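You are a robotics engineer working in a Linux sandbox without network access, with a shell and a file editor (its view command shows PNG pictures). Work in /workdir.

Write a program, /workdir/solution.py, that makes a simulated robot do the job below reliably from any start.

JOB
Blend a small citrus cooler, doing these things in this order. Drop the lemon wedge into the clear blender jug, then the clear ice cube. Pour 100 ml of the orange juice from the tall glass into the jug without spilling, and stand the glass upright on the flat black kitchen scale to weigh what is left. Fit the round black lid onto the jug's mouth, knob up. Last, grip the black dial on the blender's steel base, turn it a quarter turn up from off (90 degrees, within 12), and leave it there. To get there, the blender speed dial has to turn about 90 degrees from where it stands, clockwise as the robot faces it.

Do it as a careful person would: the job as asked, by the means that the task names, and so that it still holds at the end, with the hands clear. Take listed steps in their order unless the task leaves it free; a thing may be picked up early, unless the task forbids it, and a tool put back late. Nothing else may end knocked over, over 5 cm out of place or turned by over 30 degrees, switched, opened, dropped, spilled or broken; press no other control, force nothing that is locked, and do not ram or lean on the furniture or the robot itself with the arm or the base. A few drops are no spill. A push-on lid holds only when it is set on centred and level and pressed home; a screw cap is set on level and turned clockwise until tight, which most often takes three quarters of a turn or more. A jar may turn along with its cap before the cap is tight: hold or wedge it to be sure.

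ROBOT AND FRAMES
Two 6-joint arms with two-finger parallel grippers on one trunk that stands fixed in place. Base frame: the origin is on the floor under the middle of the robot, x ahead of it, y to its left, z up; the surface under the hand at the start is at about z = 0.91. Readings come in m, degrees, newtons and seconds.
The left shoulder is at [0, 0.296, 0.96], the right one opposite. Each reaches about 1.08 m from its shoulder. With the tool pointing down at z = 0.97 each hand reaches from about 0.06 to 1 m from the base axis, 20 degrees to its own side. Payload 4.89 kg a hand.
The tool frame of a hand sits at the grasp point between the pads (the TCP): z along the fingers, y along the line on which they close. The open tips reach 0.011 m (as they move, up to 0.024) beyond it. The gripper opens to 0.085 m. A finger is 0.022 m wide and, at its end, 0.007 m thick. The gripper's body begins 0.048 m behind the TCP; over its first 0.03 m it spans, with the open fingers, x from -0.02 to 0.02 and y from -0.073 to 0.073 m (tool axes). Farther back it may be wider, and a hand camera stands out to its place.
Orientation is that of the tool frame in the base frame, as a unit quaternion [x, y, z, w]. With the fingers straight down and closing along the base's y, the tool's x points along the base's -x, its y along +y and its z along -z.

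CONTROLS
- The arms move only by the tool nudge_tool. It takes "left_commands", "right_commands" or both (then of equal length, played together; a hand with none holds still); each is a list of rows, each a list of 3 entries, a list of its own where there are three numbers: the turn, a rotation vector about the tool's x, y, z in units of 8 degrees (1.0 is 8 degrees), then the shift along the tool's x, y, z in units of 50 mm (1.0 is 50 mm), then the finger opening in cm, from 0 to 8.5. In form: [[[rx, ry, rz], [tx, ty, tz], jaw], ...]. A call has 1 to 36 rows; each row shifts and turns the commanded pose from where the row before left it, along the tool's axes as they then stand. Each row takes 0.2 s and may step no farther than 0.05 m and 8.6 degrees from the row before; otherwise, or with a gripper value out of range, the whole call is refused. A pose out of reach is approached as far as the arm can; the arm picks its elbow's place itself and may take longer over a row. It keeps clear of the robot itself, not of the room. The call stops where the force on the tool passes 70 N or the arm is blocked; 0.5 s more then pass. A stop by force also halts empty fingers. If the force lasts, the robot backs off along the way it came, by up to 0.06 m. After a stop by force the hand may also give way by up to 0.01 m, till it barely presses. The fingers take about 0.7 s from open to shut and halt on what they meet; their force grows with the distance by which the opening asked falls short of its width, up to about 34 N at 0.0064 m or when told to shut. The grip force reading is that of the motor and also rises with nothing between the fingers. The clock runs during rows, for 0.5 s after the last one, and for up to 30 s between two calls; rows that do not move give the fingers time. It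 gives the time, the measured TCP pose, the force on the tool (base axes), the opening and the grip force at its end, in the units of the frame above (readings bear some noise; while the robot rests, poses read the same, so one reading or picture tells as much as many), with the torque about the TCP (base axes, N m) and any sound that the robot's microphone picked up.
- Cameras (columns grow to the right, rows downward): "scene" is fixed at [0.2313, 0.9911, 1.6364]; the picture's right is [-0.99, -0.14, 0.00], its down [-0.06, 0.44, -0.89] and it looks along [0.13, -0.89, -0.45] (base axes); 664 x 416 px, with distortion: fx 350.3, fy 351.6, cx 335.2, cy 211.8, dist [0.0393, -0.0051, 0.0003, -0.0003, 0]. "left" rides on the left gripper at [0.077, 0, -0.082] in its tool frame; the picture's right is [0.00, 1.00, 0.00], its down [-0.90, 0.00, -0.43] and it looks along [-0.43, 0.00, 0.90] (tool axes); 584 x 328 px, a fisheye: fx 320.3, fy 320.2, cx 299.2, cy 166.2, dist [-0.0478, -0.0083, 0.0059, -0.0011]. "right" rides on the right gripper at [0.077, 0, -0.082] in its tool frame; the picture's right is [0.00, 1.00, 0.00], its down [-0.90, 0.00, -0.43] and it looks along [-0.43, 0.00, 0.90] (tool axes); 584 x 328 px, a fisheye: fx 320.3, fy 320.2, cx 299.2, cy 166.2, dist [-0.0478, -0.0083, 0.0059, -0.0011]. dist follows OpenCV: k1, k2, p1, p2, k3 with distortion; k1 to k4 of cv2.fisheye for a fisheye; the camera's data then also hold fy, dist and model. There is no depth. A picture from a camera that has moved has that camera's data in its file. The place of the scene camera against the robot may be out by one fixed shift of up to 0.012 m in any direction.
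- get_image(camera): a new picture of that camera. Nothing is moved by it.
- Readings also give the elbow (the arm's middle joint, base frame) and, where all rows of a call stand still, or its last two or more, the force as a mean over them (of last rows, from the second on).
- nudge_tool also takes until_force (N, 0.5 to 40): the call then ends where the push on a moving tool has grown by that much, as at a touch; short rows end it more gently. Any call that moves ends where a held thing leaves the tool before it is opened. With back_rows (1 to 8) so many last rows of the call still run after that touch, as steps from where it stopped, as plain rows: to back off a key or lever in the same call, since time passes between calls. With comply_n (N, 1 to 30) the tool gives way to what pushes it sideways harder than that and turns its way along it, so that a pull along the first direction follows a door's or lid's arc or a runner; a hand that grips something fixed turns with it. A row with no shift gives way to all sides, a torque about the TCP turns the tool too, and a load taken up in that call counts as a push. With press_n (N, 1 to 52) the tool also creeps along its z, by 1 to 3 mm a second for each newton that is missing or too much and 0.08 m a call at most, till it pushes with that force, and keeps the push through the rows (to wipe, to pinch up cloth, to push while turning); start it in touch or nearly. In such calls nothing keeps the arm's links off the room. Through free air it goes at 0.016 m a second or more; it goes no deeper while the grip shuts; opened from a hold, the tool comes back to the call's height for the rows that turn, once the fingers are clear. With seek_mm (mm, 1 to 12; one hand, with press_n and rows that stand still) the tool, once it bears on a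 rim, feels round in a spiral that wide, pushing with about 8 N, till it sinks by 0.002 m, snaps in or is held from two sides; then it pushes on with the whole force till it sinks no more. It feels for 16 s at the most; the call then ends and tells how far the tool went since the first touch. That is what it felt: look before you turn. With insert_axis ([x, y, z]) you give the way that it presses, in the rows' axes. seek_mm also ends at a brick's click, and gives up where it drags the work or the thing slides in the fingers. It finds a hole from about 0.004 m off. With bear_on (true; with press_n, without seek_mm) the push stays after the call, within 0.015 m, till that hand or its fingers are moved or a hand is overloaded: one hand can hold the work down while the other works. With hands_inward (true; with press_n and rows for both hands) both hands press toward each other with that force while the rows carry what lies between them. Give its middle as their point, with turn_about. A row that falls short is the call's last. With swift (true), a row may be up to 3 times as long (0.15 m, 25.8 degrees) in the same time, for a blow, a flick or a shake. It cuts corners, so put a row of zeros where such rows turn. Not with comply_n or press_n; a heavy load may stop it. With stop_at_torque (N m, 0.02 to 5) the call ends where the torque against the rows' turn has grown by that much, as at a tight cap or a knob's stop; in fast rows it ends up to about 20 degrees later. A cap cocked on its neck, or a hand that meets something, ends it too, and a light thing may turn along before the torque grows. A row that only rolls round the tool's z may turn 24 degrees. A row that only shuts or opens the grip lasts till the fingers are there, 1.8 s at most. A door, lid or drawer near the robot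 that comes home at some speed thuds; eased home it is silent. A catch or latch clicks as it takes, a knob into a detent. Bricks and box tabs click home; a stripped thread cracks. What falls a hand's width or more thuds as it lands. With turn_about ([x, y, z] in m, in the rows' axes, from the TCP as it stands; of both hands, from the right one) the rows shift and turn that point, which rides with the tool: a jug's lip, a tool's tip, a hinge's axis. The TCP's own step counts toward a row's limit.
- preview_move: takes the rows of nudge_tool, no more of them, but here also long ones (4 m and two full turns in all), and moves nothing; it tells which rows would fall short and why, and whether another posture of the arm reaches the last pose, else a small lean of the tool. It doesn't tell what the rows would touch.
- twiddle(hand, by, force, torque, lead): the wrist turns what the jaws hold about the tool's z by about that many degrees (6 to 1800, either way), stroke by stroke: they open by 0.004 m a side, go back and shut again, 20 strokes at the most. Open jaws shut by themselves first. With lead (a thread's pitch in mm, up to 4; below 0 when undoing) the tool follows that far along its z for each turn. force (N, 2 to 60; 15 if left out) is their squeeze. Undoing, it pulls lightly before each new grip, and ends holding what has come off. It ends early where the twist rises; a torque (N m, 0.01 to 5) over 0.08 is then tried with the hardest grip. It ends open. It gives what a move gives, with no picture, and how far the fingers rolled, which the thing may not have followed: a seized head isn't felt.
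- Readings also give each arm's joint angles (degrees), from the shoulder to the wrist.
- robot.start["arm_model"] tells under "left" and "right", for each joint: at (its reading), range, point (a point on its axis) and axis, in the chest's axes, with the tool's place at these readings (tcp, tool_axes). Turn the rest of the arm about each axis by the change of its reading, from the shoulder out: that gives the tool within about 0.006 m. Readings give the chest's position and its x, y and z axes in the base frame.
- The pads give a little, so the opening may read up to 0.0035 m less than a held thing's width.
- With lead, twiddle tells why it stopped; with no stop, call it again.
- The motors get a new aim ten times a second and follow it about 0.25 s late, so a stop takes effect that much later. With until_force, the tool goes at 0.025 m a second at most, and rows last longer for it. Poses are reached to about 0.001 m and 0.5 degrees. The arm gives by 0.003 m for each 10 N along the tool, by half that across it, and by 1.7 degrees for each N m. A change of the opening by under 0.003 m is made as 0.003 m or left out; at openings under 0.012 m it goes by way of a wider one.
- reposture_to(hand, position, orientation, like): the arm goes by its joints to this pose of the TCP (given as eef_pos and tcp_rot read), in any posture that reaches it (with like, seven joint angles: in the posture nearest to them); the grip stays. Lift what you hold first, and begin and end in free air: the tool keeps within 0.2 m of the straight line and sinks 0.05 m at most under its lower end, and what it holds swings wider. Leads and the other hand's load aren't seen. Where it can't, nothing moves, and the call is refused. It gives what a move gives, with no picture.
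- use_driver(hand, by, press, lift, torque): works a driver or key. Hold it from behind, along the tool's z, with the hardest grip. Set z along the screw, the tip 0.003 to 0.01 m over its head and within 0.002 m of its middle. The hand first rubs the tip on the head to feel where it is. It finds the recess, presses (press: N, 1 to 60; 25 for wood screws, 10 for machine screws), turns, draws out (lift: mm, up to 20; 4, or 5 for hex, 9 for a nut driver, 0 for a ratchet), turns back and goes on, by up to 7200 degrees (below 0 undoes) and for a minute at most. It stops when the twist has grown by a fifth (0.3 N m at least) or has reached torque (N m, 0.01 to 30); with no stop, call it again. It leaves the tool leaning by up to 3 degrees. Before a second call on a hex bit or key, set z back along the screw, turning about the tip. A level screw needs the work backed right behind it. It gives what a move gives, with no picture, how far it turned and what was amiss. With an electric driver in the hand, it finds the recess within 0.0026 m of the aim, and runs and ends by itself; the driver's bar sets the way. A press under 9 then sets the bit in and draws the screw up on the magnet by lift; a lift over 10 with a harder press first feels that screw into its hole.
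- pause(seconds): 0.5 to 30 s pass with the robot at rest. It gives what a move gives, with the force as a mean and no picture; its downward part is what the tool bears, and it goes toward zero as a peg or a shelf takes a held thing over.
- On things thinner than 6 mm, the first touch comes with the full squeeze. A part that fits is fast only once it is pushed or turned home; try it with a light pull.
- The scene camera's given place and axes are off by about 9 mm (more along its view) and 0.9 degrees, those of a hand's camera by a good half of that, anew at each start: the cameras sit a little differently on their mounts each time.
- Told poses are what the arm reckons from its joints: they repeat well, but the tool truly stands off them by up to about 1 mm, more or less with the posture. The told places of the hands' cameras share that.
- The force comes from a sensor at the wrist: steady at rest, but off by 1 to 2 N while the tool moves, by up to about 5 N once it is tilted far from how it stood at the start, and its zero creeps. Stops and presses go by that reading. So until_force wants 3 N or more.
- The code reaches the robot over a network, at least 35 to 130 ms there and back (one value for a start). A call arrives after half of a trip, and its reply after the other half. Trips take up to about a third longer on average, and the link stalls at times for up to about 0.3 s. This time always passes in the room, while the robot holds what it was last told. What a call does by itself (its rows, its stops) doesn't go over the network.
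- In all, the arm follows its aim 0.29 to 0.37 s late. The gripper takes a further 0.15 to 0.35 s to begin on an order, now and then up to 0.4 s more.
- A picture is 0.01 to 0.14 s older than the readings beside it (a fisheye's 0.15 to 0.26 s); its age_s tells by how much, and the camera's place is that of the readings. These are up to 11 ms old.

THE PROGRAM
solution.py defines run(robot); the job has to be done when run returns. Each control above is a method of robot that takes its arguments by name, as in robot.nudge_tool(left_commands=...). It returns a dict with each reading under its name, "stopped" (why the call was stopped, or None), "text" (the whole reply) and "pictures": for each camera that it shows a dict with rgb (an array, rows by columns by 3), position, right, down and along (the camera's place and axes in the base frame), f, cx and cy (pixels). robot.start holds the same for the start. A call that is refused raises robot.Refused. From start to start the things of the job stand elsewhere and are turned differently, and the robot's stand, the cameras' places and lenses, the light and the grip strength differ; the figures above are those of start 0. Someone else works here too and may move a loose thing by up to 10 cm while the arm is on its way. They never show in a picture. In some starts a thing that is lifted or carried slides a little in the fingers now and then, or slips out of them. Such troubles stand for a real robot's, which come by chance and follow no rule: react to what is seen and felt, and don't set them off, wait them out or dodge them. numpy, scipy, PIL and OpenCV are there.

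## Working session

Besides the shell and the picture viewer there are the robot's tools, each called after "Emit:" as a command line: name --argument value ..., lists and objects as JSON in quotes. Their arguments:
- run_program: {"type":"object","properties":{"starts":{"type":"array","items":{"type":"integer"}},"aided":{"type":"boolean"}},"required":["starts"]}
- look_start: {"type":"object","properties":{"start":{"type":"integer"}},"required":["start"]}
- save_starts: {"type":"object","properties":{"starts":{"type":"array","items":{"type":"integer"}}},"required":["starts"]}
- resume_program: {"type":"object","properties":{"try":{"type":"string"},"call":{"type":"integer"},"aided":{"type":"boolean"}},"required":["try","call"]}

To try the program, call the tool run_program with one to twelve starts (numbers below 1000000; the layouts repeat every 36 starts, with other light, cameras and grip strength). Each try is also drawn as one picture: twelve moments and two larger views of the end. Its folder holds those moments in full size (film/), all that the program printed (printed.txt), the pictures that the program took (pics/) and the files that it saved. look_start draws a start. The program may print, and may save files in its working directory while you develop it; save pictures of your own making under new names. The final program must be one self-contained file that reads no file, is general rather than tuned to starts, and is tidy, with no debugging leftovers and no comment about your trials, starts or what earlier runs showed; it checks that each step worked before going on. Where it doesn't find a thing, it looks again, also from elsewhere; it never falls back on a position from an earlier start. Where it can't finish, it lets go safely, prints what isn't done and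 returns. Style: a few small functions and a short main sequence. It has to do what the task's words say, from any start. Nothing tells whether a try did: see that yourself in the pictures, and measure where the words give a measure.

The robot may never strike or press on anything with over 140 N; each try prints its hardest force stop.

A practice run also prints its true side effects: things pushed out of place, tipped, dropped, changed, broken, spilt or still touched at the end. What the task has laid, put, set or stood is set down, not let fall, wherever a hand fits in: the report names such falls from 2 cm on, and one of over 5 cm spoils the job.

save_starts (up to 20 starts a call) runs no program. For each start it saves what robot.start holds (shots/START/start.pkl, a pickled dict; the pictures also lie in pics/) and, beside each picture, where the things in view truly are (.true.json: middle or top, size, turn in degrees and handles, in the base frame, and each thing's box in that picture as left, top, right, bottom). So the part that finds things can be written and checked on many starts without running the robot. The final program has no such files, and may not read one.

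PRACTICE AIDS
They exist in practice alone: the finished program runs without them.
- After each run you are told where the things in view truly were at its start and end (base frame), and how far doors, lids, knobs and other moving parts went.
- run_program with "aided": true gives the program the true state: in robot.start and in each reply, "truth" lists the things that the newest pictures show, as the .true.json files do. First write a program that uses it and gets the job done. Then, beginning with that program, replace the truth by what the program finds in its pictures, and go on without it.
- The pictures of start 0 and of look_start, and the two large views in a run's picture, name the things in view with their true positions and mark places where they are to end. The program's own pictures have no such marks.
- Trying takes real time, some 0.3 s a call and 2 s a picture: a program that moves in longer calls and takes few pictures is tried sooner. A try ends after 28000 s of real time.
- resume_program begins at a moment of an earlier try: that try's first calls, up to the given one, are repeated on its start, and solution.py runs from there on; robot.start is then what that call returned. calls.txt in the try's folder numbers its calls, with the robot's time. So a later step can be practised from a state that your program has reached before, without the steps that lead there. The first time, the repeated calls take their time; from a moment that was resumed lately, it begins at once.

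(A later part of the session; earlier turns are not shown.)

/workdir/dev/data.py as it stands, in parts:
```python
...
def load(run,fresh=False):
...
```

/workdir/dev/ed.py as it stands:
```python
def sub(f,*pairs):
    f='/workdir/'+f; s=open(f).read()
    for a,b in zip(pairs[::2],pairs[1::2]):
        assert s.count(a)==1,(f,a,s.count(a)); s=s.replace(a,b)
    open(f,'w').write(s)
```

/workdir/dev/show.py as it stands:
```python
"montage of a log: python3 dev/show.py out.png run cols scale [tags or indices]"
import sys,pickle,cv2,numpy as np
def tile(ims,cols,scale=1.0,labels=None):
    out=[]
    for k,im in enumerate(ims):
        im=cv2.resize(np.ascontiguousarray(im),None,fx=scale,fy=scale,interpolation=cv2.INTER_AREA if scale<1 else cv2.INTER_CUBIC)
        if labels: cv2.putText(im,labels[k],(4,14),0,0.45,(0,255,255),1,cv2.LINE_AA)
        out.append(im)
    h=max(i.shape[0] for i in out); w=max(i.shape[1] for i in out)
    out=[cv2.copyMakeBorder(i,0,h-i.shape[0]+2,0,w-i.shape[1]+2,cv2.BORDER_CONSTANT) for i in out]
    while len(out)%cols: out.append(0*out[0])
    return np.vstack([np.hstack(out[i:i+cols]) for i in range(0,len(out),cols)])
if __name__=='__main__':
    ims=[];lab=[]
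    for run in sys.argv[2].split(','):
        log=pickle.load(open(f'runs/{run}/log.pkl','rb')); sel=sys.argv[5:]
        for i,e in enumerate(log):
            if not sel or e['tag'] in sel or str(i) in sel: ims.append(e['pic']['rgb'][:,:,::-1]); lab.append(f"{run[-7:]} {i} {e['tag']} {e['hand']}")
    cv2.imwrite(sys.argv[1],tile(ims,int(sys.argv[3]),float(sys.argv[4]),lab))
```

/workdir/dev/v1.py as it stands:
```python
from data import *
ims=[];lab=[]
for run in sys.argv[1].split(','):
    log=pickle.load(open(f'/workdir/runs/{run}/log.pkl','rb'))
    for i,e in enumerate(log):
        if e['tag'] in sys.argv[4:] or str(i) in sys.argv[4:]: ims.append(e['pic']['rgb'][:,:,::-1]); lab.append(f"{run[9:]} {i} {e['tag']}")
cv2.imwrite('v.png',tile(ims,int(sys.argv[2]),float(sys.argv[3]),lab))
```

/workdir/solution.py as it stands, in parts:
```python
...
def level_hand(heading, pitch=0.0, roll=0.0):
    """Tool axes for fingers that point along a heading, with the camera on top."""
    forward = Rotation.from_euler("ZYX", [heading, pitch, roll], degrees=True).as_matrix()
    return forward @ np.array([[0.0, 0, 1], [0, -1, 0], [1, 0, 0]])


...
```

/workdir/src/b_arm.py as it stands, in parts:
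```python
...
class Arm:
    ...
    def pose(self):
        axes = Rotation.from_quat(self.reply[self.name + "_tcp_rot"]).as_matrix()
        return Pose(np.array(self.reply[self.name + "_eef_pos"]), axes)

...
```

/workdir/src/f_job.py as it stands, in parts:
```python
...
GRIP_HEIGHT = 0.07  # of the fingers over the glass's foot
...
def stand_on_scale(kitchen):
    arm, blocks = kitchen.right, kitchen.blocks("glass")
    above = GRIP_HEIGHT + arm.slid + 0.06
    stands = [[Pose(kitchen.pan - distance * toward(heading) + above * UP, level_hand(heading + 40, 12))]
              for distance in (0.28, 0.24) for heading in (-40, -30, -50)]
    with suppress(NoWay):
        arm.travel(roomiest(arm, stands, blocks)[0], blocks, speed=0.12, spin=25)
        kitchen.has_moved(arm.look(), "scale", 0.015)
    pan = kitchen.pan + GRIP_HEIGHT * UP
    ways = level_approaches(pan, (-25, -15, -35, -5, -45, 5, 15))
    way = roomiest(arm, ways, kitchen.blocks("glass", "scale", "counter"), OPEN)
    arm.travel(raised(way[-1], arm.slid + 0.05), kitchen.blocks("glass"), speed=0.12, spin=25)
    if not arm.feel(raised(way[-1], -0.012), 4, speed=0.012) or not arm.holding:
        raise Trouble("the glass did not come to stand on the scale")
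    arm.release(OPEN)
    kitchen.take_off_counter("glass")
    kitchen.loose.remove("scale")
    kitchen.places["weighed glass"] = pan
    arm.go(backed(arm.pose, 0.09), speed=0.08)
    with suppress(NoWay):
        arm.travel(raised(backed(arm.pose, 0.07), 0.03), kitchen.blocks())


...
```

View /workdir/dev/v.png

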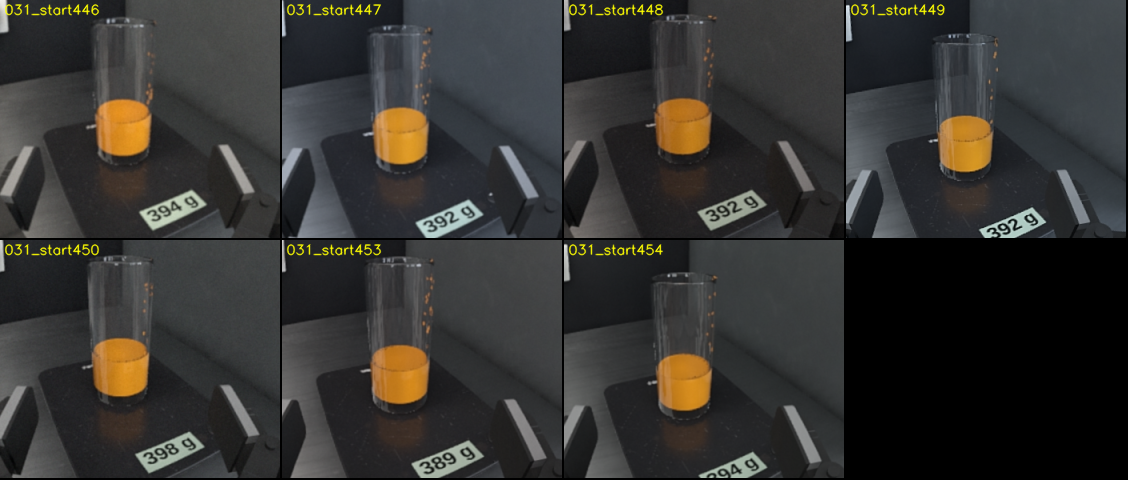

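```bash
cd /workdir/dev; python3 v1.py 031_start454,031_start449 4 0.62 take_glass check_glass stand_on_scale; grep -n -A32 "pic.*check_glass" ../runs/031_start454/dev.txt | grep " > " | cut -c1-200 | head; python3 - <<'E'
exec(open('data.py').read())
for n in (454,449,447,453):
  for v in load(f'031_start{n}'):
    if v.tag in('take_glass','check_glass','stand_on_scale') and v.gap<0.07:
        t=v.T['tall glass']; print(n,v.tag,v.gap,(v.pose.R.T@(np.array(t['centre'])-v.pose.p)).round(4),{k:t[k] for k in t if k not in('name','centre','corners','box','size')})
E
```

```text
82-133 166  > right {'until_force': 4} [0.5987, -0.3002, 1.0097] 0.0608 [-1.2, -2.7, -0.4] ["stopped in row 20 (right hand): the force on the tool changed by as much as was asked; the commanded pose n
83-134 168  > right {} [0.5987, -0.3002, 1.0097] 0.0852 [-1.5, -2.4, 2.3] []
95-159 186  > left {} [0.483, 0.2022, 1.0302] 0.0752 [-0.6, 0.3, 0.0] []
99-165 190  > left {} [0.4941, 0.1991, 1.0047] 0.0852 [-1.0, 1.1, 0.2] []
107-181 202  > left {} [0.4631, 0.0257, 1.0976] 0.0852 [-1.6, 1.1, 0.2] []
454 take_glass 0.0604 [ 0.0048 -0.      0.0022] {'yaw': -2.0, 'tilt': 0, 'foot_top_z': [0.91, 1.06]}
454 check_glass 0.0604 [ 0.0047 -0.0001  0.0025] {'yaw': -1.0, 'tilt': 1, 'foot_top_z': [0.969, 1.12]}
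454 check_glass 0.0604 [ 0.005  -0.0002  0.0019] {'yaw': 43.0, 'tilt': 0, 'foot_top_z': [1.341, 1.492]}
454 check_glass 0.0604 [ 0.0008 -0.0004  0.002 ] {'yaw': 44.0, 'tilt': 2, 'foot_top_z': [1.338, 1.49]}
454 stand_on_scale 0.0608 [-0.0044  0.0007  0.002 ] {'yaw': 0.0, 'tilt': 7, 'foot_top_z': [0.977, 1.134]}
449 take_glass 0.0616 [ 0.0052 -0.0012  0.0012] {'yaw': -91.0, 'tilt': 0, 'foot_top_z': [0.91, 1.06]}
449 check_glass 0.0616 [ 0.0049 -0.0013  0.0017] {'yaw': -91.0, 'tilt': 0, 'foot_top_z': [0.97, 1.12]}
449 check_glass 0.0616 [ 0.0022 -0.0004  0.0015] {'yaw': -49.0, 'tilt': 1, 'foot_top_z': [1.34, 1.491]}
449 check_glass 0.0616 [ 0.0022 -0.0006  0.0012] {'yaw': -49.0, 'tilt': 0, 'foot_top_z': [1.343, 1.493]}
449 stand_on_scale 0.0611 [ 0.0015 -0.0008  0.0003] {'yaw': -99.0, 'tilt': 11, 'foot_top_z': [0.982, 1.143]}
447 take_glass 0.062 [0.0055 0.0002 0.0021] {'yaw': -140.0, 'tilt': 0, 'foot_top_z': [0.91, 1.06]}
447 check_glass 0.0617 [ 0.0008 -0.0004  0.0019] {'yaw': -136.0, 'tilt': 0, 'foot_top_z': [0.966, 1.116]}
447 check_glass 0.0617 [0.0012 0.0002 0.002 ] {'yaw': -91.0, 'tilt': 0, 'foot_top_z': [1.343, 1.493]}
447 check_glass 0.0617 [ 0.001  -0.0009  0.0018] {'yaw': -91.0, 'tilt': 0, 'foot_top_z': [1.343, 1.493]}
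447 stand_on_scale 0.0617 [0.0011 0.0002 0.0021] {'yaw': -136.0, 'tilt': 12, 'foot_top_z': [0.98, 1.145]}
453 take_glass 0.0619 [0.005  0.0002 0.0025] {'yaw': -167.0, 'tilt': 0, 'foot_top_z': [0.91, 1.06]}
453 check_glass 0.0619 [0.0056 0.0002 0.0031] {'yaw': -167.0, 'tilt': 1, 'foot_top_z': [0.969, 1.12]}
453 check_glass 0.0619 [0.0048 0.0002 0.002 ] {'yaw': -122.0, 'tilt': 0, 'foot_top_z': [1.342, 1.493]}
453 check_glass 0.0619 [0.005  0.0004 0.0027] {'yaw': -122.0, 'tilt': 0, 'foot_top_z': [1.344, 1.494]}
453 stand_on_scale 0.0619 [0.0046 0.0004 0.0029] {'yaw': -167.0, 'tilt': 12, 'foot_top_z': [0.982, 1.145]}
```

View /workdir/dev/v.png

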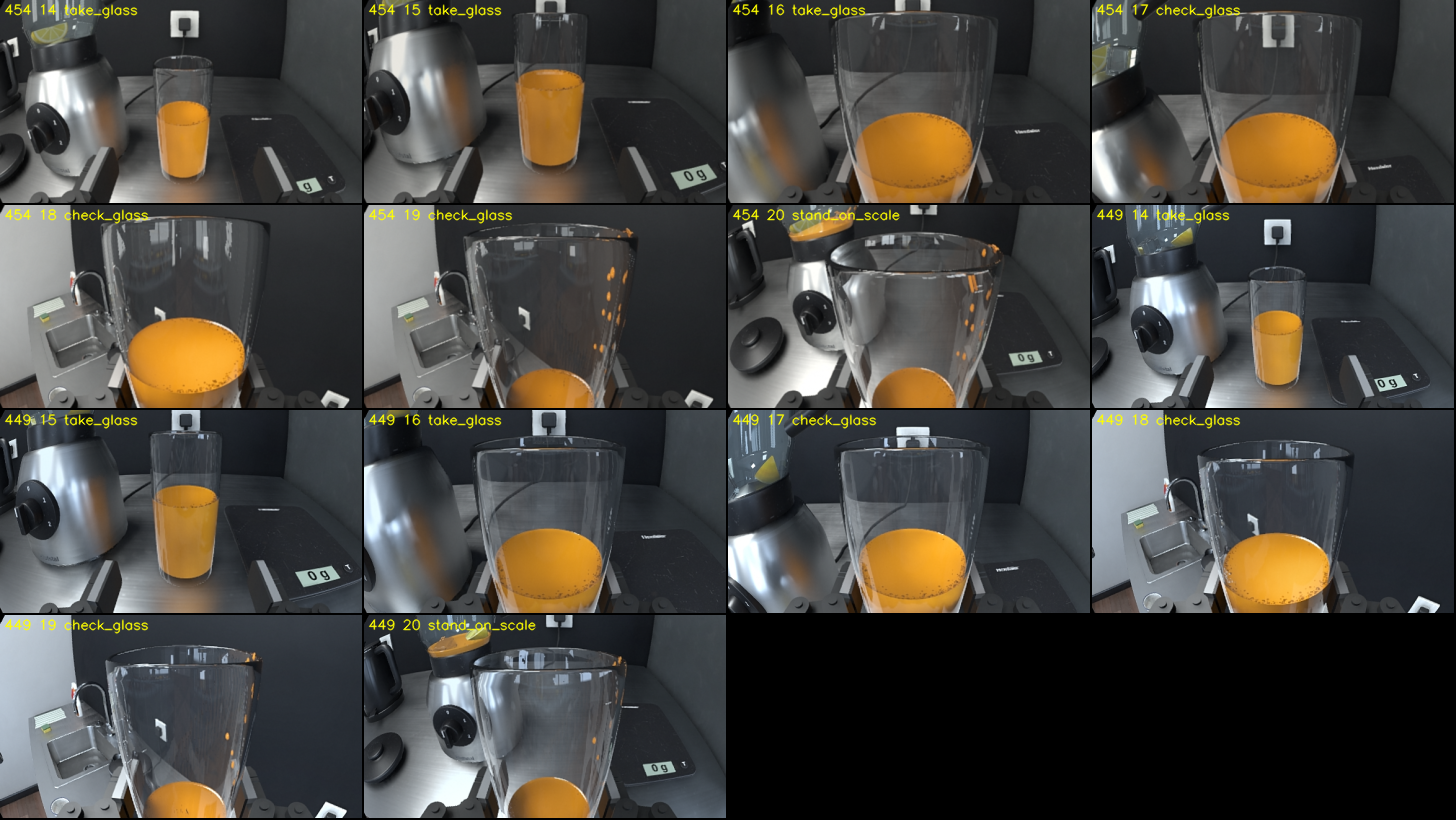

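```bash
cd /workdir/dev; python3 - <<'E'
from ed import sub
sub('src/f_job.py',"level_hand(heading + 40, 12))]","level_hand(heading + 40, 7))]","above = GRIP_HEIGHT + arm.slid + 0.06","above = GRIP_HEIGHT + arm.slid + 0.045")
E
python3 smoke.py 20 23 25 26 28 29 30 32 34 35 | tr '\n' ' '; python3 smoke.py dev 5; cd ..; cat src/*.py dev/h1.py > solution.py
```

```text
start 20 About 107 ml have left the glass. The job is done.    sim 179 cpu 6 start 23 About 107 ml have left the glass. The job is done.    sim 183 cpu 6 start 25 About 107 ml have left the glass. The job is done.    sim 180 cpu 6 start 26 About 107 ml have left the glass. The job is done.    sim 182 cpu 6 start 28 About 107 ml have left the glass. The job is done.    sim 177 cpu 6 start 29 About 107 ml have left the glass. The job is done.    sim 177 cpu 6 start 30 About 107 ml have left the glass. The job is done.    sim 181 cpu 6 start 32 About 107 ml have left the glass. The job is done.    sim 181 cpu 6 start 34 About 107 ml have left the glass. The job is done.    sim 179 cpu 6 start 35 About 107 ml have left the glass. The job is done.    sim 176 cpu 6 start 5 About 107 ml have left the glass.
The job is done.
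   sim 179 cpu 6
```

Emit:
run_program --starts '[452,455,457,458,460,461,462,464,466,467]' --aided true

```text
start 452: the program ran to its end; ended at 303 s after 267 calls; force stops 0; side effects: none; picture: runs/032_start452/film.png
truly, at the start (base frame, m): lemon wedge middle [0.456, -0.002, 0.918]; blender jug middle [0.6, 0.095, 1.163], turned -90.0 degrees; ice cube middle [0.439, 0.364, 0.922], turned 79.0 degrees; tall glass middle [0.54, -0.05, 0.985], turned -90.0 degrees; kitchen scale pan top [0.596, -0.2, 0.928], turned -90.0 degrees; blender lid middle [0.48, 0.25, 0.929], turned -90.0 degrees; blender speed dial middle [0.507, 0.12, 0.995], turned to 0.0 degrees (shut 0.0, open 120.0); kitchen scale tare button middle [0.492, -0.255, 0.929], slid to -0.0 (shut 0.0, open 0.002); kitchen scale middle [0.578, -0.2, 0.919], turned -90.0 degrees
truly, at the end (base frame, m): lemon wedge middle [0.592, 0.149, 1.102]; blender jug middle [0.6, 0.095, 1.163], turned -90.0 degrees; ice cube middle [0.572, 0.103, 1.098], turned 33.0 degrees; tall glass middle [0.602, -0.2, 1.003], turned -117.0 degrees; kitchen scale pan top [0.596, -0.2, 0.928], turned -90.0 degrees; blender lid middle [0.601, 0.119, 1.272], turned -90.0 degrees; blender speed dial middle [0.507, 0.12, 0.995], turned to 95.5 degrees (shut 0.0, open 120.0); kitchen scale tare button middle [0.492, -0.255, 0.929], slid to -0.0 (shut 0.0, open 0.002); kitchen scale middle [0.578, -0.2, 0.919], turned -90.0 degrees
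truly, parts that move: blender speed dial turns from 0 (shut) to 120 (open) degrees: 0 at the start, 0 to 95.5 on the way, 95.5 at the end; kitchen scale tare button slides from 0 (shut) to 2 (open) mm: -0 at the start, -0 to -0 on the way, -0 at the end; kettle switch turns from 0 (shut) to 14 (open) degrees: 0 at the start, 0 to 0 on the way, 0 at the end; top sink unit drawer slides from 0 (shut) to 475 (open) mm: 0 at the start, 0 to 0 on the way, 0 at the end; kettle lid turns from 0 (shut) to 82 (open) degrees: -0 at the start, -0 to -0 on the way, -0 at the end; second sink unit drawer slides from 0 (shut) to 475 (open) mm: 0 at the start, 0 to 0 on the way, 0 at the end
Trouble: the glass has slid down in the fingers.
About 104 ml have left the glass.
The job is done.

start 455: the program ran to its end; ended at 256 s after 220 calls; force stops 0; side effects: none; picture: runs/032_start455/film.png
truly, at the start (base frame, m): lemon wedge middle [0.488, -0.008, 0.918]; blender jug middle [0.65, 0.045, 1.163], turned -90.0 degrees; ice cube middle [0.504, -0.08, 0.922], turned 41.0 degrees; tall glass middle [0.608, -0.107, 0.985], turned 70.0 degrees; kitchen scale pan top [0.646, -0.25, 0.928], turned -90.0 degrees; blender lid middle [0.516, 0.273, 0.929], turned 59.0 degrees; blender speed dial middle [0.557, 0.07, 0.995], turned to 0.0 degrees (shut 0.0, open 120.0)
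truly, at the end (base frame, m): lemon wedge middle [0.64, 0.099, 1.102]; blender jug middle [0.65, 0.045, 1.163], turned -90.0 degrees; ice cube middle [0.676, 0.091, 1.099], turned -137.0 degrees; tall glass middle [0.649, -0.254, 1.003], turned 45.0 degrees; kitchen scale pan top [0.646, -0.25, 0.928], turned -90.0 degrees; blender lid middle [0.65, 0.071, 1.272], turned 58.0 degrees; blender speed dial middle [0.557, 0.07, 0.995], turned to 92.6 degrees (shut 0.0, open 120.0); kitchen scale tare button middle [0.542, -0.305, 0.929], slid to -0.0 (shut 0.0, open 0.002)
truly, parts that move: blender speed dial turns from 0 (shut) to 120 (open) degrees: 0 at the start, 0 to 92.6 on the way, 92.6 at the end; kitchen scale tare button slides from 0 (shut) to 2 (open) mm: -0 at the start, -0 to -0 on the way, -0 at the end; bottle cooler door turns from 0 (shut) to 112 (open) degrees: 0 at the start, 0 to 0 on the way, 0 at the end; kettle switch turns from 0 (shut) to 14 (open) degrees: 0 at the start, 0 to 0 on the way, 0 at the end; top sink unit drawer slides from 0 (shut) to 475 (open) mm: 0 at the start, 0 to 0 on the way, 0 at the end; kettle lid turns from 0 (shut) to 82 (open) degrees: -0 at the start, -0 to -0 on the way, -0 at the end; second sink unit drawer slides from 0 (shut) to 475 (open) mm: 0 at the start, 0 to 0 on the way, 0 at the end
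About 96 ml have left the glass.
The job is done.

start 457: the program ran to its end; ended at 534 s after 493 calls; force stops 0; side effects: blender lid on the floor; blender lid was dropped, not set down; picture: runs/032_start457/film.png
truly, at the start (base frame, m): lemon wedge middle [0.383, -0.003, 0.918]; blender jug middle [0.6, 0.045, 1.163], turned -90.0 degrees; ice cube middle [0.374, 0.118, 0.922], turned 126.0 degrees; tall glass middle [0.556, -0.108, 0.985], turned 127.0 degrees; kitchen scale pan top [0.596, -0.25, 0.928], turned -90.0 degrees; blender lid middle [0.504, 0.334, 0.929], turned -91.0 degrees; blender speed dial middle [0.507, 0.07, 0.995], turned to 0.0 degrees (shut 0.0, open 120.0); kitchen scale tare button middle [0.492, -0.305, 0.929], slid to -0.0 (shut 0.0, open 0.002); kitchen scale middle [0.578, -0.25, 0.919], turned -90.0 degrees
truly, at the end (base frame, m): lemon wedge middle [0.572, 0.059, 1.099]; blender jug middle [0.597, 0.046, 1.163], turned -95.0 degrees; ice cube middle [0.61, 0.104, 1.099], turned 161.0 degrees; tall glass middle [0.598, -0.253, 1.003], turned 103.0 degrees; kitchen scale pan top [0.596, -0.25, 0.928], turned -90.0 degrees; blender speed dial middle [0.507, 0.07, 0.995], turned to 0.0 degrees (shut 0.0, open 120.0); kitchen scale tare button middle [0.492, -0.305, 0.929], slid to -0.0 (shut 0.0, open 0.002); kitchen scale middle [0.578, -0.25, 0.919], turned -90.0 degrees
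truly, parts that move: blender speed dial turns from 0 (shut) to 120 (open) degrees: 0 at the start, 0 to 0 on the way, 0 at the end; kitchen scale tare button slides from 0 (shut) to 2 (open) mm: -0 at the start, -0 to -0 on the way, -0 at the end; kettle switch turns from 0 (shut) to 14 (open) degrees: 0 at the start, 0 to 0 on the way, 0 at the end; top sink unit drawer slides from 0 (shut) to 475 (open) mm: 0 at the start, 0 to 0 on the way, 0 at the end; kettle lid turns from 0 (shut) to 82 (open) degrees: -0 at the start, -0 to -0 on the way, -0 at the end; second sink unit drawer slides from 0 (shut) to 475 (open) mm: 0 at the start, 0 to 0 on the way, 0 at the end
Trouble: the glass has slid down in the fingers.
About 94 ml have left the glass.
Trouble: the lid does not go home.
Trouble: the left hand did not get where it was sent (stopped in row 12 (left hand): the held thing left the tool; the commanded pose is now the measured one).
Trouble: the lid is not to be seen.
Trouble: the lid is not to be seen.
Trouble: the lid is not to be seen.
Not done: fit the lid; turn the dial.

start 458: the program ran to its end; ended at 296 s after 261 calls; force stops 0; side effects: none; picture: runs/032_start458/film.png
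truly, at the start (base frame, m): lemon wedge middle [0.491, 0.007, 0.918]; blender jug middle [0.65, 0.095, 1.163], turned -90.0 degrees; ice cube middle [0.467, -0.06, 0.922], turned 47.0 degrees; tall glass middle [0.592, -0.062, 0.985], turned -164.0 degrees; kitchen scale pan top [0.646, -0.2, 0.928], turned -90.0 degrees; blender lid middle [0.554, 0.336, 0.929], turned 34.0 degrees; blender speed dial middle [0.557, 0.12, 0.995], turned to 0.0 degrees (shut 0.0, open 120.0)
truly, at the end (base frame, m): lemon wedge middle [0.648, 0.09, 1.102]; blender jug middle [0.65, 0.095, 1.163], turned -90.0 degrees; ice cube middle [0.633, 0.147, 1.1], turned -127.0 degrees; tall glass middle [0.647, -0.201, 1.003], turned 171.0 degrees; kitchen scale pan top [0.646, -0.2, 0.928], turned -90.0 degrees; blender lid middle [0.65, 0.12, 1.272], turned 26.0 degrees; blender speed dial middle [0.557, 0.12, 0.995], turned to 96.5 degrees (shut 0.0, open 120.0); kitchen scale tare button middle [0.542, -0.255, 0.929], slid to -0.0 (shut 0.0, open 0.002); kitchen scale middle [0.628, -0.2, 0.919], turned -90.0 degrees
truly, parts that move: blender speed dial turns from 0 (shut) to 120 (open) degrees: 0 at the start, 0 to 96.5 on the way, 96.5 at the end; kitchen scale tare button slides from 0 (shut) to 2 (open) mm: -0 at the start, -0 to -0 on the way, -0 at the end; bottle cooler door turns from 0 (shut) to 112 (open) degrees: 0 at the start, 0 to 0 on the way, 0 at the end; kettle switch turns from 0 (shut) to 14 (open) degrees: 0 at the start, 0 to 0 on the way, 0 at the end; top sink unit drawer slides from 0 (shut) to 475 (open) mm: 0 at the start, 0 to 0 on the way, 0 at the end; kettle lid turns from 0 (shut) to 82 (open) degrees: -0 at the start, -0 to -0 on the way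, -0 at the end; second sink unit drawer slides from 0 (shut) to 475 (open) mm: 0 at the start, 0 to 0 on the way, 0 at the end
About 102 ml have left the glass.
Trouble: the left hand did not get where it was sent (stopped in row 5 (left hand): the held thing left the tool; the commanded pose is now the measured one).
The job is done.

start 460: the program ran to its end; ended at 261 s after 241 calls; force stops 0; side effects: none; picture: runs/032_start460/film.png
truly, at the start (base frame, m): lemon wedge middle [0.392, -0.209, 0.918]; blender jug middle [0.6, 0.045, 1.163], turned -90.0 degrees; ice cube middle [0.394, -0.086, 0.922], turned 142.0 degrees; tall glass middle [0.54, -0.1, 0.985], turned -90.0 degrees; kitchen scale pan top [0.596, -0.25, 0.928], turned -90.0 degrees; blender lid middle [0.44, 0.422, 0.929], turned -168.0 degrees; blender speed dial middle [0.507, 0.07, 0.995], turned to 0.0 degrees (shut 0.0, open 120.0)
truly, at the end (base frame, m): lemon wedge middle [0.619, 0.046, 1.1]; blender jug middle [0.6, 0.045, 1.163], turned -90.0 degrees; ice cube middle [0.621, 0.097, 1.099], turned 143.0 degrees; tall glass middle [0.6, -0.251, 1.003], turned -116.0 degrees; kitchen scale pan top [0.596, -0.25, 0.928], turned -90.0 degrees; blender lid middle [0.6, 0.071, 1.272], turned -167.0 degrees; blender speed dial middle [0.507, 0.07, 0.995], turned to 91.4 degrees (shut 0.0, open 120.0); kitchen scale tare button middle [0.492, -0.305, 0.929], slid to -0.0 (shut 0.0, open 0.002); kitchen scale middle [0.578, -0.25, 0.919], turned -90.0 degrees
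truly, parts that move: blender speed dial turns from 0 (shut) to 120 (open) degrees: 0 at the start, 0 to 98.1 on the way, 91.4 at the end; kitchen scale tare button slides from 0 (shut) to 2 (open) mm: -0 at the start, -0 to -0 on the way, -0 at the end; blender drive turns from 0 (shut) to 180 (open) degrees: 0 at the start, 0 to 0 on the way, 0 at the end; bottle cooler door turns from 0 (shut) to 112 (open) degrees: 0 at the start, 0 to 0 on the way, 0 at the end; kettle switch turns from 0 (shut) to 14 (open) degrees: 0 at the start, 0 to 0 on the way, 0 at the end; top sink unit drawer slides from 0 (shut) to 475 (open) mm: 0 at the start, 0 to 0 on the way, 0 at the end; kettle lid turns from 0 (shut) to 82 (open) degrees: -0 at the start, -0 to -0 on the way, -0 at the end; second sink unit drawer slides from 0 (shut) to 475 (open) mm: 0 at the start, 0 to 0 on the way, 0 at the end
About 102 ml have left the glass.
The job is done.

start 461: the program ran to its end; ended at 251 s after 218 calls; force stops 0; side effects: none; picture: runs/032_start461/film.png
truly, at the start (base frame, m): lemon wedge middle [0.407, -0.176, 0.918]; blender jug middle [0.6, 0.045, 1.163], turned -90.0 degrees; ice cube middle [0.476, 0.055, 0.922], turned 115.0 degrees; tall glass middle [0.54, -0.1, 0.985], turned -90.0 degrees; kitchen scale pan top [0.596, -0.25, 0.928], turned -90.0 degrees; blender lid middle [0.45, 0.357, 0.929], turned 179.0 degrees; blender speed dial middle [0.507, 0.07, 0.995], turned to 0.0 degrees (shut 0.0, open 120.0); kitchen scale tare button middle [0.492, -0.305, 0.929], slid to -0.0 (shut 0.0, open 0.002); kitchen scale middle [0.578, -0.25, 0.919], turned -90.0 degrees
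truly, at the end (base frame, m): lemon wedge middle [0.608, 0.041, 1.102]; blender jug middle [0.6, 0.045, 1.163], turned -90.0 degrees; ice cube middle [0.571, 0.061, 1.098], turned -93.0 degrees; tall glass middle [0.599, -0.253, 1.003], turned -116.0 degrees; kitchen scale pan top [0.596, -0.25, 0.928], turned -90.0 degrees; blender lid middle [0.6, 0.07, 1.272], turned 179.0 degrees; blender speed dial middle [0.507, 0.07, 0.995], turned to 92.2 degrees (shut 0.0, open 120.0); kitchen scale tare button middle [0.492, -0.305, 0.929], slid to -0.0 (shut 0.0, open 0.002); kitchen scale middle [0.578, -0.25, 0.919], turned -90.0 degrees
truly, parts that move: blender speed dial turns from 0 (shut) to 120 (open) degrees: 0 at the start, 0 to 92.2 on the way, 92.2 at the end; kitchen scale tare button slides from 0 (shut) to 2 (open) mm: -0 at the start, -0 to -0 on the way, -0 at the end; bottle cooler door turns from 0 (shut) to 112 (open) degrees: 0 at the start, 0 to 0 on the way, 0 at the end; kettle switch turns from 0 (shut) to 14 (open) degrees: 0 at the start, 0 to 0 on the way, 0 at the end; top sink unit drawer slides from 0 (shut) to 475 (open) mm: 0 at the start, 0 to 0 on the way, 0 at the end; kettle lid turns from 0 (shut) to 82 (open) degrees: -0 at the start, -0 to -0 on the way, -0 at the end; second sink unit drawer slides from 0 (shut) to 475 (open) mm: 0 at the start, 0 to 0 on the way, 0 at the end
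About 101 ml have left the glass.
The job is done.

start 462: the program ran to its end; ended at 242 s after 216 calls; force stops 0; side effects: none; picture: runs/032_start462/film.png
truly, at the start (base frame, m): lemon wedge middle [0.402, -0.203, 0.918]; blender jug middle [0.6, 0.045, 1.163], turned -90.0 degrees; ice cube middle [0.381, -0.085, 0.922], turned 149.0 degrees; tall glass middle [0.466, 0.0, 0.985], turned -178.0 degrees; kitchen scale pan top [0.596, -0.25, 0.928], turned -90.0 degrees; blender lid middle [0.509, 0.262, 0.929], turned -18.0 degrees; blender speed dial middle [0.507, 0.07, 0.995], turned to 0.0 degrees (shut 0.0, open 120.0); kitchen scale tare button middle [0.492, -0.305, 0.929], slid to -0.0 (shut 0.0, open 0.002); kitchen scale middle [0.578, -0.25, 0.919], turned -90.0 degrees
truly, at the end (base frame, m): lemon wedge middle [0.577, 0.088, 1.096]; blender jug middle [0.6, 0.045, 1.163], turned -90.0 degrees; ice cube middle [0.576, 0.046, 1.099], turned 133.0 degrees; tall glass middle [0.607, -0.256, 1.003], turned 155.0 degrees; kitchen scale pan top [0.596, -0.25, 0.928], turned -90.0 degrees; blender lid middle [0.599, 0.071, 1.272], turned -17.0 degrees; blender speed dial middle [0.507, 0.07, 0.995], turned to 90.8 degrees (shut 0.0, open 120.0); kitchen scale tare button middle [0.492, -0.305, 0.929], slid to -0.0 (shut 0.0, open 0.002); kitchen scale middle [0.578, -0.25, 0.919], turned -90.0 degrees
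truly, parts that move: blender speed dial turns from 0 (shut) to 120 (open) degrees: 0 at the start, 0 to 90.8 on the way, 90.8 at the end; kitchen scale tare button slides from 0 (shut) to 2 (open) mm: -0 at the start, -0 to -0 on the way, -0 at the end; bottle cooler door turns from 0 (shut) to 112 (open) degrees: 0 at the start, 0 to 0 on the way, 0 at the end; kettle switch turns from 0 (shut) to 14 (open) degrees: 0 at the start, 0 to 0 on the way, 0 at the end; top sink unit drawer slides from 0 (shut) to 475 (open) mm: 0 at the start, 0 to 0 on the way, 0 at the end; kettle lid turns from 0 (shut) to 82 (open) degrees: -0 at the start, -0 to -0 on the way, -0 at the end; second sink unit drawer slides from 0 (shut) to 475 (open) mm: 0 at the start, 0 to 0 on the way, 0 at the end
About 104 ml have left the glass.
The job is done.

start 464: the program ran to its end; ended at 308 s after 272 calls; force stops 0; side effects: none; picture: runs/032_start464/film.png
truly, at the start (base frame, m): lemon wedge middle [0.419, 0.017, 0.918]; blender jug middle [0.6, 0.045, 1.163], turned -90.0 degrees; ice cube middle [0.459, 0.341, 0.922], turned -9.0 degrees; tall glass middle [0.584, -0.113, 0.985], turned -14.0 degrees; kitchen scale pan top [0.596, -0.25, 0.928], turned -90.0 degrees; blender lid middle [0.577, 0.255, 0.929], turned -90.0 degrees; blender speed dial middle [0.507, 0.07, 0.995], turned to 0.0 degrees (shut 0.0, open 120.0); kitchen scale tare button middle [0.492, -0.305, 0.929], slid to -0.0 (shut 0.0, open 0.002); kitchen scale middle [0.578, -0.25, 0.919], turned -90.0 degrees
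truly, at the end (base frame, m): lemon wedge middle [0.571, 0.069, 1.099]; blender jug middle [0.6, 0.045, 1.163], turned -90.0 degrees; tall glass middle [0.6, -0.252, 1.003], turned -39.0 degrees; kitchen scale pan top [0.596, -0.25, 0.928], turned -90.0 degrees; blender lid middle [0.6, 0.071, 1.272], turned -89.0 degrees; blender speed dial middle [0.507, 0.07, 0.995], turned to 89.6 degrees (shut 0.0, open 120.0); kitchen scale tare button middle [0.492, -0.305, 0.929], slid to -0.0 (shut 0.0, open 0.002); kitchen scale middle [0.578, -0.25, 0.919], turned -90.0 degrees
truly, parts that move: blender speed dial turns from 0 (shut) to 120 (open) degrees: 0 at the start, 0 to 96.5 on the way, 89.6 at the end; kitchen scale tare button slides from 0 (shut) to 2 (open) mm: -0 at the start, -0 to -0 on the way, -0 at the end; kettle switch turns from 0 (shut) to 14 (open) degrees: 0 at the start, 0 to 0 on the way, 0 at the end; top sink unit drawer slides from 0 (shut) to 475 (open) mm: 0 at the start, 0 to 0 on the way, 0 at the end; kettle lid turns from 0 (shut) to 82 (open) degrees: -0 at the start, -0 to -0 on the way, -0 at the end; second sink unit drawer slides from 0 (shut) to 475 (open) mm: 0 at the start, 0 to 0 on the way, 0 at the end
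About 101 ml have left the glass.
Trouble: the lid has been moved.
The job is done.

start 466: the program ran to its end; ended at 339 s after 308 calls; force stops 0; side effects: none; picture: runs/032_start466/film.png
truly, at the start (base frame, m): lemon wedge middle [0.347, 0.019, 0.918]; blender jug middle [0.55, 0.045, 1.163], turned -90.0 degrees; ice cube middle [0.42, 0.04, 0.922], turned 40.0 degrees; tall glass middle [0.523, -0.114, 0.985], turned 2.0 degrees; kitchen scale pan top [0.546, -0.25, 0.928], turned -90.0 degrees; blender lid middle [0.454, 0.325, 0.929], turned -29.0 degrees; blender speed dial middle [0.457, 0.07, 0.995], turned to 0.0 degrees (shut 0.0, open 120.0)
truly, at the end (base frame, m): lemon wedge middle [0.548, 0.091, 1.098]; blender jug middle [0.55, 0.045, 1.163], turned -90.0 degrees; tall glass middle [0.551, -0.251, 1.003], turned -25.0 degrees; kitchen scale pan top [0.546, -0.25, 0.928], turned -90.0 degrees; blender lid middle [0.547, 0.07, 1.272], turned -35.0 degrees; blender speed dial middle [0.457, 0.07, 0.995], turned to 91.2 degrees (shut 0.0, open 120.0); kitchen scale tare button middle [0.442, -0.305, 0.929], slid to -0.0 (shut 0.0, open 0.002); kitchen scale middle [0.528, -0.25, 0.919], turned -90.0 degrees; blender middle [0.55, 0.07, 0.985], turned -90.0 degrees; kettle lid middle [0.669, 0.484, 1.125], turned to -0.0 degrees (shut 0.0, open 82.0)
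truly, parts that move: blender speed dial turns from 0 (shut) to 120 (open) degrees: 0 at the start, 0 to 91.2 on the way, 91.2 at the end; kettle lid turns from 0 (shut) to 82 (open) degrees: -0 at the start, -0 to -0 on the way, -0 at the end; blender drive turns from 0 (shut) to 180 (open) degrees: 0 at the start, 0 to 0 on the way, 0 at the end; kettle switch turns from 0 (shut) to 14 (open) degrees: 0 at the start, 0 to 0 on the way, 0 at the end; kitchen scale tare button slides from 0 (shut) to 2 (open) mm: -0 at the start, -0 to -0 on the way, -0 at the end; top sink unit drawer slides from 0 (shut) to 475 (open) mm: 0 at the start, 0 to 0 on the way, 0 at the end; second sink unit drawer slides from 0 (shut) to 475 (open) mm: 0 at the start, 0 to 0 on the way, 0 at the end
Trouble: the glass has slid down in the fingers.
About 99 ml have left the glass.
Trouble: the fingers shut to 0.000 m, not on the lid's knob.
The job is done.

start 467: the program ran to its end; ended at 257 s after 229 calls; force stops 0; side effects: none; picture: runs/032_start467/film.png
truly, at the start (base frame, m): lemon wedge middle [0.364, -0.021, 0.918]; blender jug middle [0.55, -0.005, 1.163], turned -90.0 degrees; ice cube middle [0.343, -0.08, 0.922], turned 110.0 degrees; tall glass middle [0.519, -0.16, 0.985], turned 80.0 degrees; kitchen scale pan top [0.546, -0.3, 0.928], turned -90.0 degrees; blender lid middle [0.397, 0.307, 0.929], turned -116.0 degrees; blender speed dial middle [0.457, 0.02, 0.995], turned to 0.0 degrees (shut 0.0, open 120.0); kitchen scale middle [0.528, -0.3, 0.919], turned -90.0 degrees; kitchen scale tare button middle [0.442, -0.355, 0.929], slid to -0.0 (shut 0.0, open 0.002); blender drive middle [0.55, 0.02, 1.056], turned to 0.0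 degrees (shut 0.0, open 180.0); blender middle [0.55, 0.02, 0.985], turned -90.0 degrees; blender cord middle [0.78, -0.08, 0.949]; blender plug middle [0.917, -0.15, 1.08], turned -90.0 degrees
truly, at the end (base frame, m): lemon wedge middle [0.542, 0.04, 1.098]; blender jug middle [0.55, -0.005, 1.163], turned -90.0 degrees; tall glass middle [0.55, -0.303, 1.003], turned 55.0 degrees; kitchen scale pan top [0.546, -0.3, 0.928], turned -90.0 degrees; blender lid middle [0.549, 0.02, 1.272], turned -116.0 degrees; blender speed dial middle [0.457, 0.02, 0.995], turned to 94.9 degrees (shut 0.0, open 120.0); kitchen scale tare button middle [0.442, -0.355, 0.929], slid to -0.0 (shut 0.0, open 0.002); blender middle [0.55, 0.02, 0.985], turned -90.0 degrees; kitchen scale middle [0.528, -0.3, 0.919], turned -90.0 degrees; kettle lid middle [0.669, 0.435, 1.125], turned to -0.0 degrees (shut 0.0, open 82.0); enamel mug middle [0.4, 0.535, 0.95], turned -90.0 degrees
truly, parts that move: blender speed dial turns from 0 (shut) to 120 (open) degrees: 0 at the start, 0 to 94.9 on the way, 94.9 at the end; kitchen scale tare button slides from 0 (shut) to 2 (open) mm: -0 at the start, -0 to -0 on the way, -0 at the end; blender drive turns from 0 (shut) to 180 (open) degrees: 0 at the start, 0 to 0 on the way, 0 at the end; kettle lid turns from 0 (shut) to 82 (open) degrees: -0 at the start, -0 to -0 on the way, -0 at the end; kettle switch turns from 0 (shut) to 14 (open) degrees: 0 at the start, 0 to 0 on the way, 0 at the end; bottle cooler door turns from 0 (shut) to 112 (open) degrees: 0 at the start, 0 to 0 on the way, 0 at the end; top sink unit drawer slides from 0 (shut) to 475 (open) mm: 0 at the start, 0 to 0 on the way, 0 at the end; second sink unit drawer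 slides from 0 (shut) to 475 (open) mm: 0 at the start, 0 to 0 on the way, 0 at the end
About 102 ml have left the glass.
The job is done.
```

```bash
cd /workdir/runs; for n in 457; do sed -n '/check_scale/,$p' 032_start$n/dev.txt | grep -v "fit_scale\|fit_juice" | cut -c1-420 | head -52; done; cd ../dev; python3 - <<'E'
exec(open('data.py').read())
for v in load('032_start457'):
    if 'lid' in v.tag:
        t=v.T['blender lid']; print(v.i,v.tag,v.gap,v.pose.p,(v.pose.R.T@(np.array(t['centre'])-v.pose.p)).round(4),{k:t[k] for k in t if k not in('name','corners','box','size')}, v.T['blender jug']['centre'],v.T['blender jug']['yaw'],v.T['blender jug']['tilt'])
E
```

```text
180 209 pic 27 right check_scale
180 209    juice_in_glass  117.00028181341635 
180 209 PRINT About 94 ml have left the glass.
185 213 pic 28 left fit_lid_on_jug/overlook
187 214 pic 29 right fit_lid_on_jug/overlook
187 214    fit_lid 2 [0.5035 0.3337] 0.95 err [-0.5 -0.3]
192 218 pic 30 left fit_lid_on_jug
192 218    fit_blender 1 [0.5992 0.0696] 0.47 
197 222 pic 31 left fit_lid_on_jug/inspect
197 222    fit_lid 1 [0.5035 0.3339] 0.91 err [-0.5 -0.1]
198 223  > left {} [0.4785, 0.3427, 1.0302] 0.0751 [0.1, -0.9, 0.0] []
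203 226 pic 32 left fit_lid_on_jug
203 226    fit_lid 1 [0.5041 0.3337] 0.89 err [ 0.1 -0.3]
205 229  > left {'until_force': 5} [0.5036, 0.3341, 0.9559] 0.0751 [0.1, -1.1, -0.1] []
206 231  > left {} [0.5038, 0.3342, 0.958] 0.0507 [-0.9, -1.3, 3.8] []
210 234 pic 33 left fit_lid_on_jug/lid_in_hand
210 234    fit_lid 1 [0.504  0.3334] 0.78 err [-0.   0.4]
215 242  > left {} [0.5984, 0.0704, 1.3456] 0.0504 [-0.2, -1.2, -1.5] []
217 245  > left {'until_force': 8} [0.5977, 0.0709, 1.3075] 0.0504 [0.0, -1.0, -0.4] ["stopped in row 16 (left hand): the force on the tool changed by as much as was asked; the commanded pose now lies on the row's lin"]
219 263  > left {'press_n': 15, 'seek_mm': 6} [0.5972, 0.0651, 1.3079] 0.0504 [2.2, 2.3, 6.4] ['the left tool went since the first touch: [-0.0002, -0.0059, 0.0003]']
221 265  > left {'press_n': 25} [0.5967, 0.0661, 1.3076] 0.0499 [4.0, 2.4, 22.6] []
225 268  > left {} [0.5979, 0.0704, 1.3465] 0.0499 [-0.2, -1.6, -1.7] []
225 268 PRINT Trouble: the lid does not go home.
231 282  > left {'until_force': 4} [0.5044, 0.3345, 0.9646] 0.0499 [0.4, -0.8, 0.6] ["stopped in row 17 (left hand): the force on the tool changed by as much as was asked; the commanded pose now lies on the row's lin"]
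232 283  > left {} [0.5044, 0.3344, 0.9647] 0.0757 [0.1, -1.1, -0.7] []
234 287  > left {'until_force': 10} [0.4868, 0.3411, 1.0323] 0.0757 [0.0, -1.1, -0.6] []
235 288  > left {} [0.4868, 0.3411, 1.0323] 0.0853 [0.1, -1.1, -0.6] []
240 292 pic 34 left overlook
242 293 pic 35 right overlook
242 293    fit_lid 2 [0.5052 0.3341] 0.94 err [-0.8  0.1]
242 293    fit_lid 2 [0.5052 0.3341] 0.94 err [-0.8  0.1]
244 294 pic 36 left fit_lid_on_jug/overlook
246 296 pic 37 right fit_lid_on_jug/overlook
246 296    fit_lid 2 [0.5052 0.3339] 0.95 err [-0.8 -0.1]
251 300 pic 38 left fit_lid_on_jug
251 300    fit_blender 1 [0.5994 0.0698] 0.5 
256 303 pic 39 left fit_lid_on_jug/inspect
256 303    fit_lid 1 [0.5048 0.3339] 0.9 err [-1.2 -0.1]
257 305  > left {} [0.4809, 0.342, 1.0301] 0.0751 [-0.4, -0.7, -0.1] []
262 307 pic 40 left fit_lid_on_jug
262 307    fit_lid 1 [0.5054 0.3337] 0.91 err [-0.6 -0.3]
264 310  > left {'until_force': 5} [0.5049, 0.3335, 0.9564] 0.0751 [-0.3, -0.8, -0.1] []
265 312  > left {} [0.5053, 0.3341, 0.958] 0.0499 [-0.8, -1.4, 4.2] []
269 315 pic 41 left fit_lid_on_jug/lid_in_hand
269 315    fit_lid 1 [0.5055 0.3344] 0.58 err [-0.5  1.4]
272 319  > left {} [0.3368, 0.3575, 1.3145] 0.02 [0.1, -0.5, -1.0] ['heard: thud', 'stopped in row 12 (left hand): the held thing left the tool; the commanded pose is now the measured one']
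273 320  > left {} [0.3365, 0.3574, 1.3145] 0.0 [0.3, -0.7, -1.0] ['heard: thud, thud']
273 320 PRINT Trouble: the left hand did not get where it was sent (stopped in row 12 (left hand): the held thing left the tool; the commanded pose is now the measured one).
274 321  > left {} [0.3365, 0.3574, 1.3146] 0.0445 [0.0, -0.9, -0.6] []
276 325  > left {'until_force': 10} [0.3232, 0.3633, 1.3826] 0.0445 [-0.4, -0.8, -0.8] []
277 326  > left {} [0.3232, 0.3633, 1.3826] 0.0853 [-0.4, -0.8, -0.4] []
282 329 pic 42 left overlook
28 fit_lid_on_jug/overlook 0.0853 [0.3198 0.3592 1.3415] [-0.0877  0.0523  0.4408] {'centre': [0.504, 0.334, 0.929], 'yaw': -91.0, 'tilt': 0, 'foot_top_z': [0.91, 0.949], 'handles': [[0.504, 0.334, 0.943]]} [0.6, 0.045, 1.163] -90.0 0
29 fit_lid_on_jug/overlook 0.0853 [ 0.3296 -0.1694  1.2502] [-0.3202 -0.5046  0.1727] {'centre': [0.504, 0.334, 0.929], 'yaw': -91.0, 'tilt': 0, 'foot_top_z': [0.91, 0.949], 'handles': [[0.504, 0.334, 0.943]]} [0.6, 0.045, 1.163] -90.0 0
30 fit_lid_on_jug 0.0853 [0.4628 0.0737 1.0979] [0.04   0.2631 0.1649] {'centre': [0.504, 0.334, 0.929], 'yaw': -91.0, 'tilt': 0, 'foot_top_z': [0.91, 0.949], 'handles': [[0.504, 0.334, 0.943]]} [0.6, 0.045, 1.163] -90.0 0
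31 fit_lid_on_jug/inspect 0.0853 [0.4785 0.3427 1.0302] [-0.0151  0.0002  0.1036] {'centre': [0.504, 0.334, 0.929], 'yaw': -91.0, 'tilt': 0, 'foot_top_z': [0.91, 0.949], 'handles': [[0.504, 0.334, 0.943]]} [0.6, 0.045, 1.163] -90.0 0
32 fit_lid_on_jug 0.0751 [0.4919 0.338  1.0054] [0.0071 0.0007 0.0771] {'centre': [0.504, 0.334, 0.929], 'yaw': -91.0, 'tilt': 0, 'foot_top_z': [0.91, 0.949], 'handles': [[0.504, 0.334, 0.943]]} [0.6, 0.045, 1.163] -90.0 0
33 fit_lid_on_jug/lid_in_hand 0.0507 [0.5032 0.3341 1.0359] [ 0.0065 -0.0007  0.0282] {'centre': [0.504, 0.333, 1.007], 'yaw': -92.0, 'tilt': 0, 'foot_top_z': [0.987, 1.027], 'handles': [[0.504, 0.333, 1.021]]} [0.6, 0.045, 1.163] -90.0 0
36 fit_lid_on_jug/overlook 0.0853 [0.3203 0.3604 1.3392] [-0.0897  0.0543  0.4387] {'centre': [0.506, 0.334, 0.929], 'yaw': -96.0, 'tilt': 0, 'foot_top_z': [0.91, 0.949], 'handles': [[0.506, 0.334, 0.943]]} [0.597, 0.046, 1.163] -95.0 0
37 fit_lid_on_jug/overlook 0.0853 [ 0.3298 -0.1698  1.2502] [-0.3202 -0.505   0.1745] {'centre': [0.506, 0.334, 0.929], 'yaw': -96.0, 'tilt': 0, 'foot_top_z': [0.91, 0.949], 'handles': [[0.506, 0.334, 0.943]]} [0.597, 0.046, 1.163] -95.0 0
38 fit_lid_on_jug 0.0853 [0.461  0.0747 1.0984] [0.0377 0.2624 0.1664] {'centre': [0.506, 0.334, 0.929], 'yaw': -96.0, 'tilt': 0, 'foot_top_z': [0.91, 0.949], 'handles': [[0.506, 0.334, 0.943]]} [0.597, 0.046, 1.163] -95.0 0
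39 fit_lid_on_jug/inspect 0.0853 [0.4808 0.3421 1.0301] [-0.0149  0.0015  0.1034] {'centre': [0.506, 0.334, 0.929], 'yaw': -96.0, 'tilt': 0, 'foot_top_z': [0.91, 0.949], 'handles': [[0.506, 0.334, 0.943]]} [0.597, 0.046, 1.163] -95.0 0
40 fit_lid_on_jug 0.0751 [0.4924 0.3383 1.0058] [0.0062 0.0007 0.0779] {'centre': [0.506, 0.334, 0.929], 'yaw': -96.0, 'tilt': 0, 'foot_top_z': [0.91, 0.949], 'handles': [[0.506, 0.334, 0.943]]} [0.597, 0.046, 1.163] -95.0 0
41 fit_lid_on_jug/lid_in_hand 0.0499 [0.5051 0.334  1.0361] [ 0.0071 -0.0006  0.0303] {'centre': [0.506, 0.333, 1.005], 'yaw': -96.0, 'tilt': 0, 'foot_top_z': [0.985, 1.024], 'handles': [[0.506, 0.333, 1.018]]} [0.597, 0.046, 1.163] -95.0 0
```

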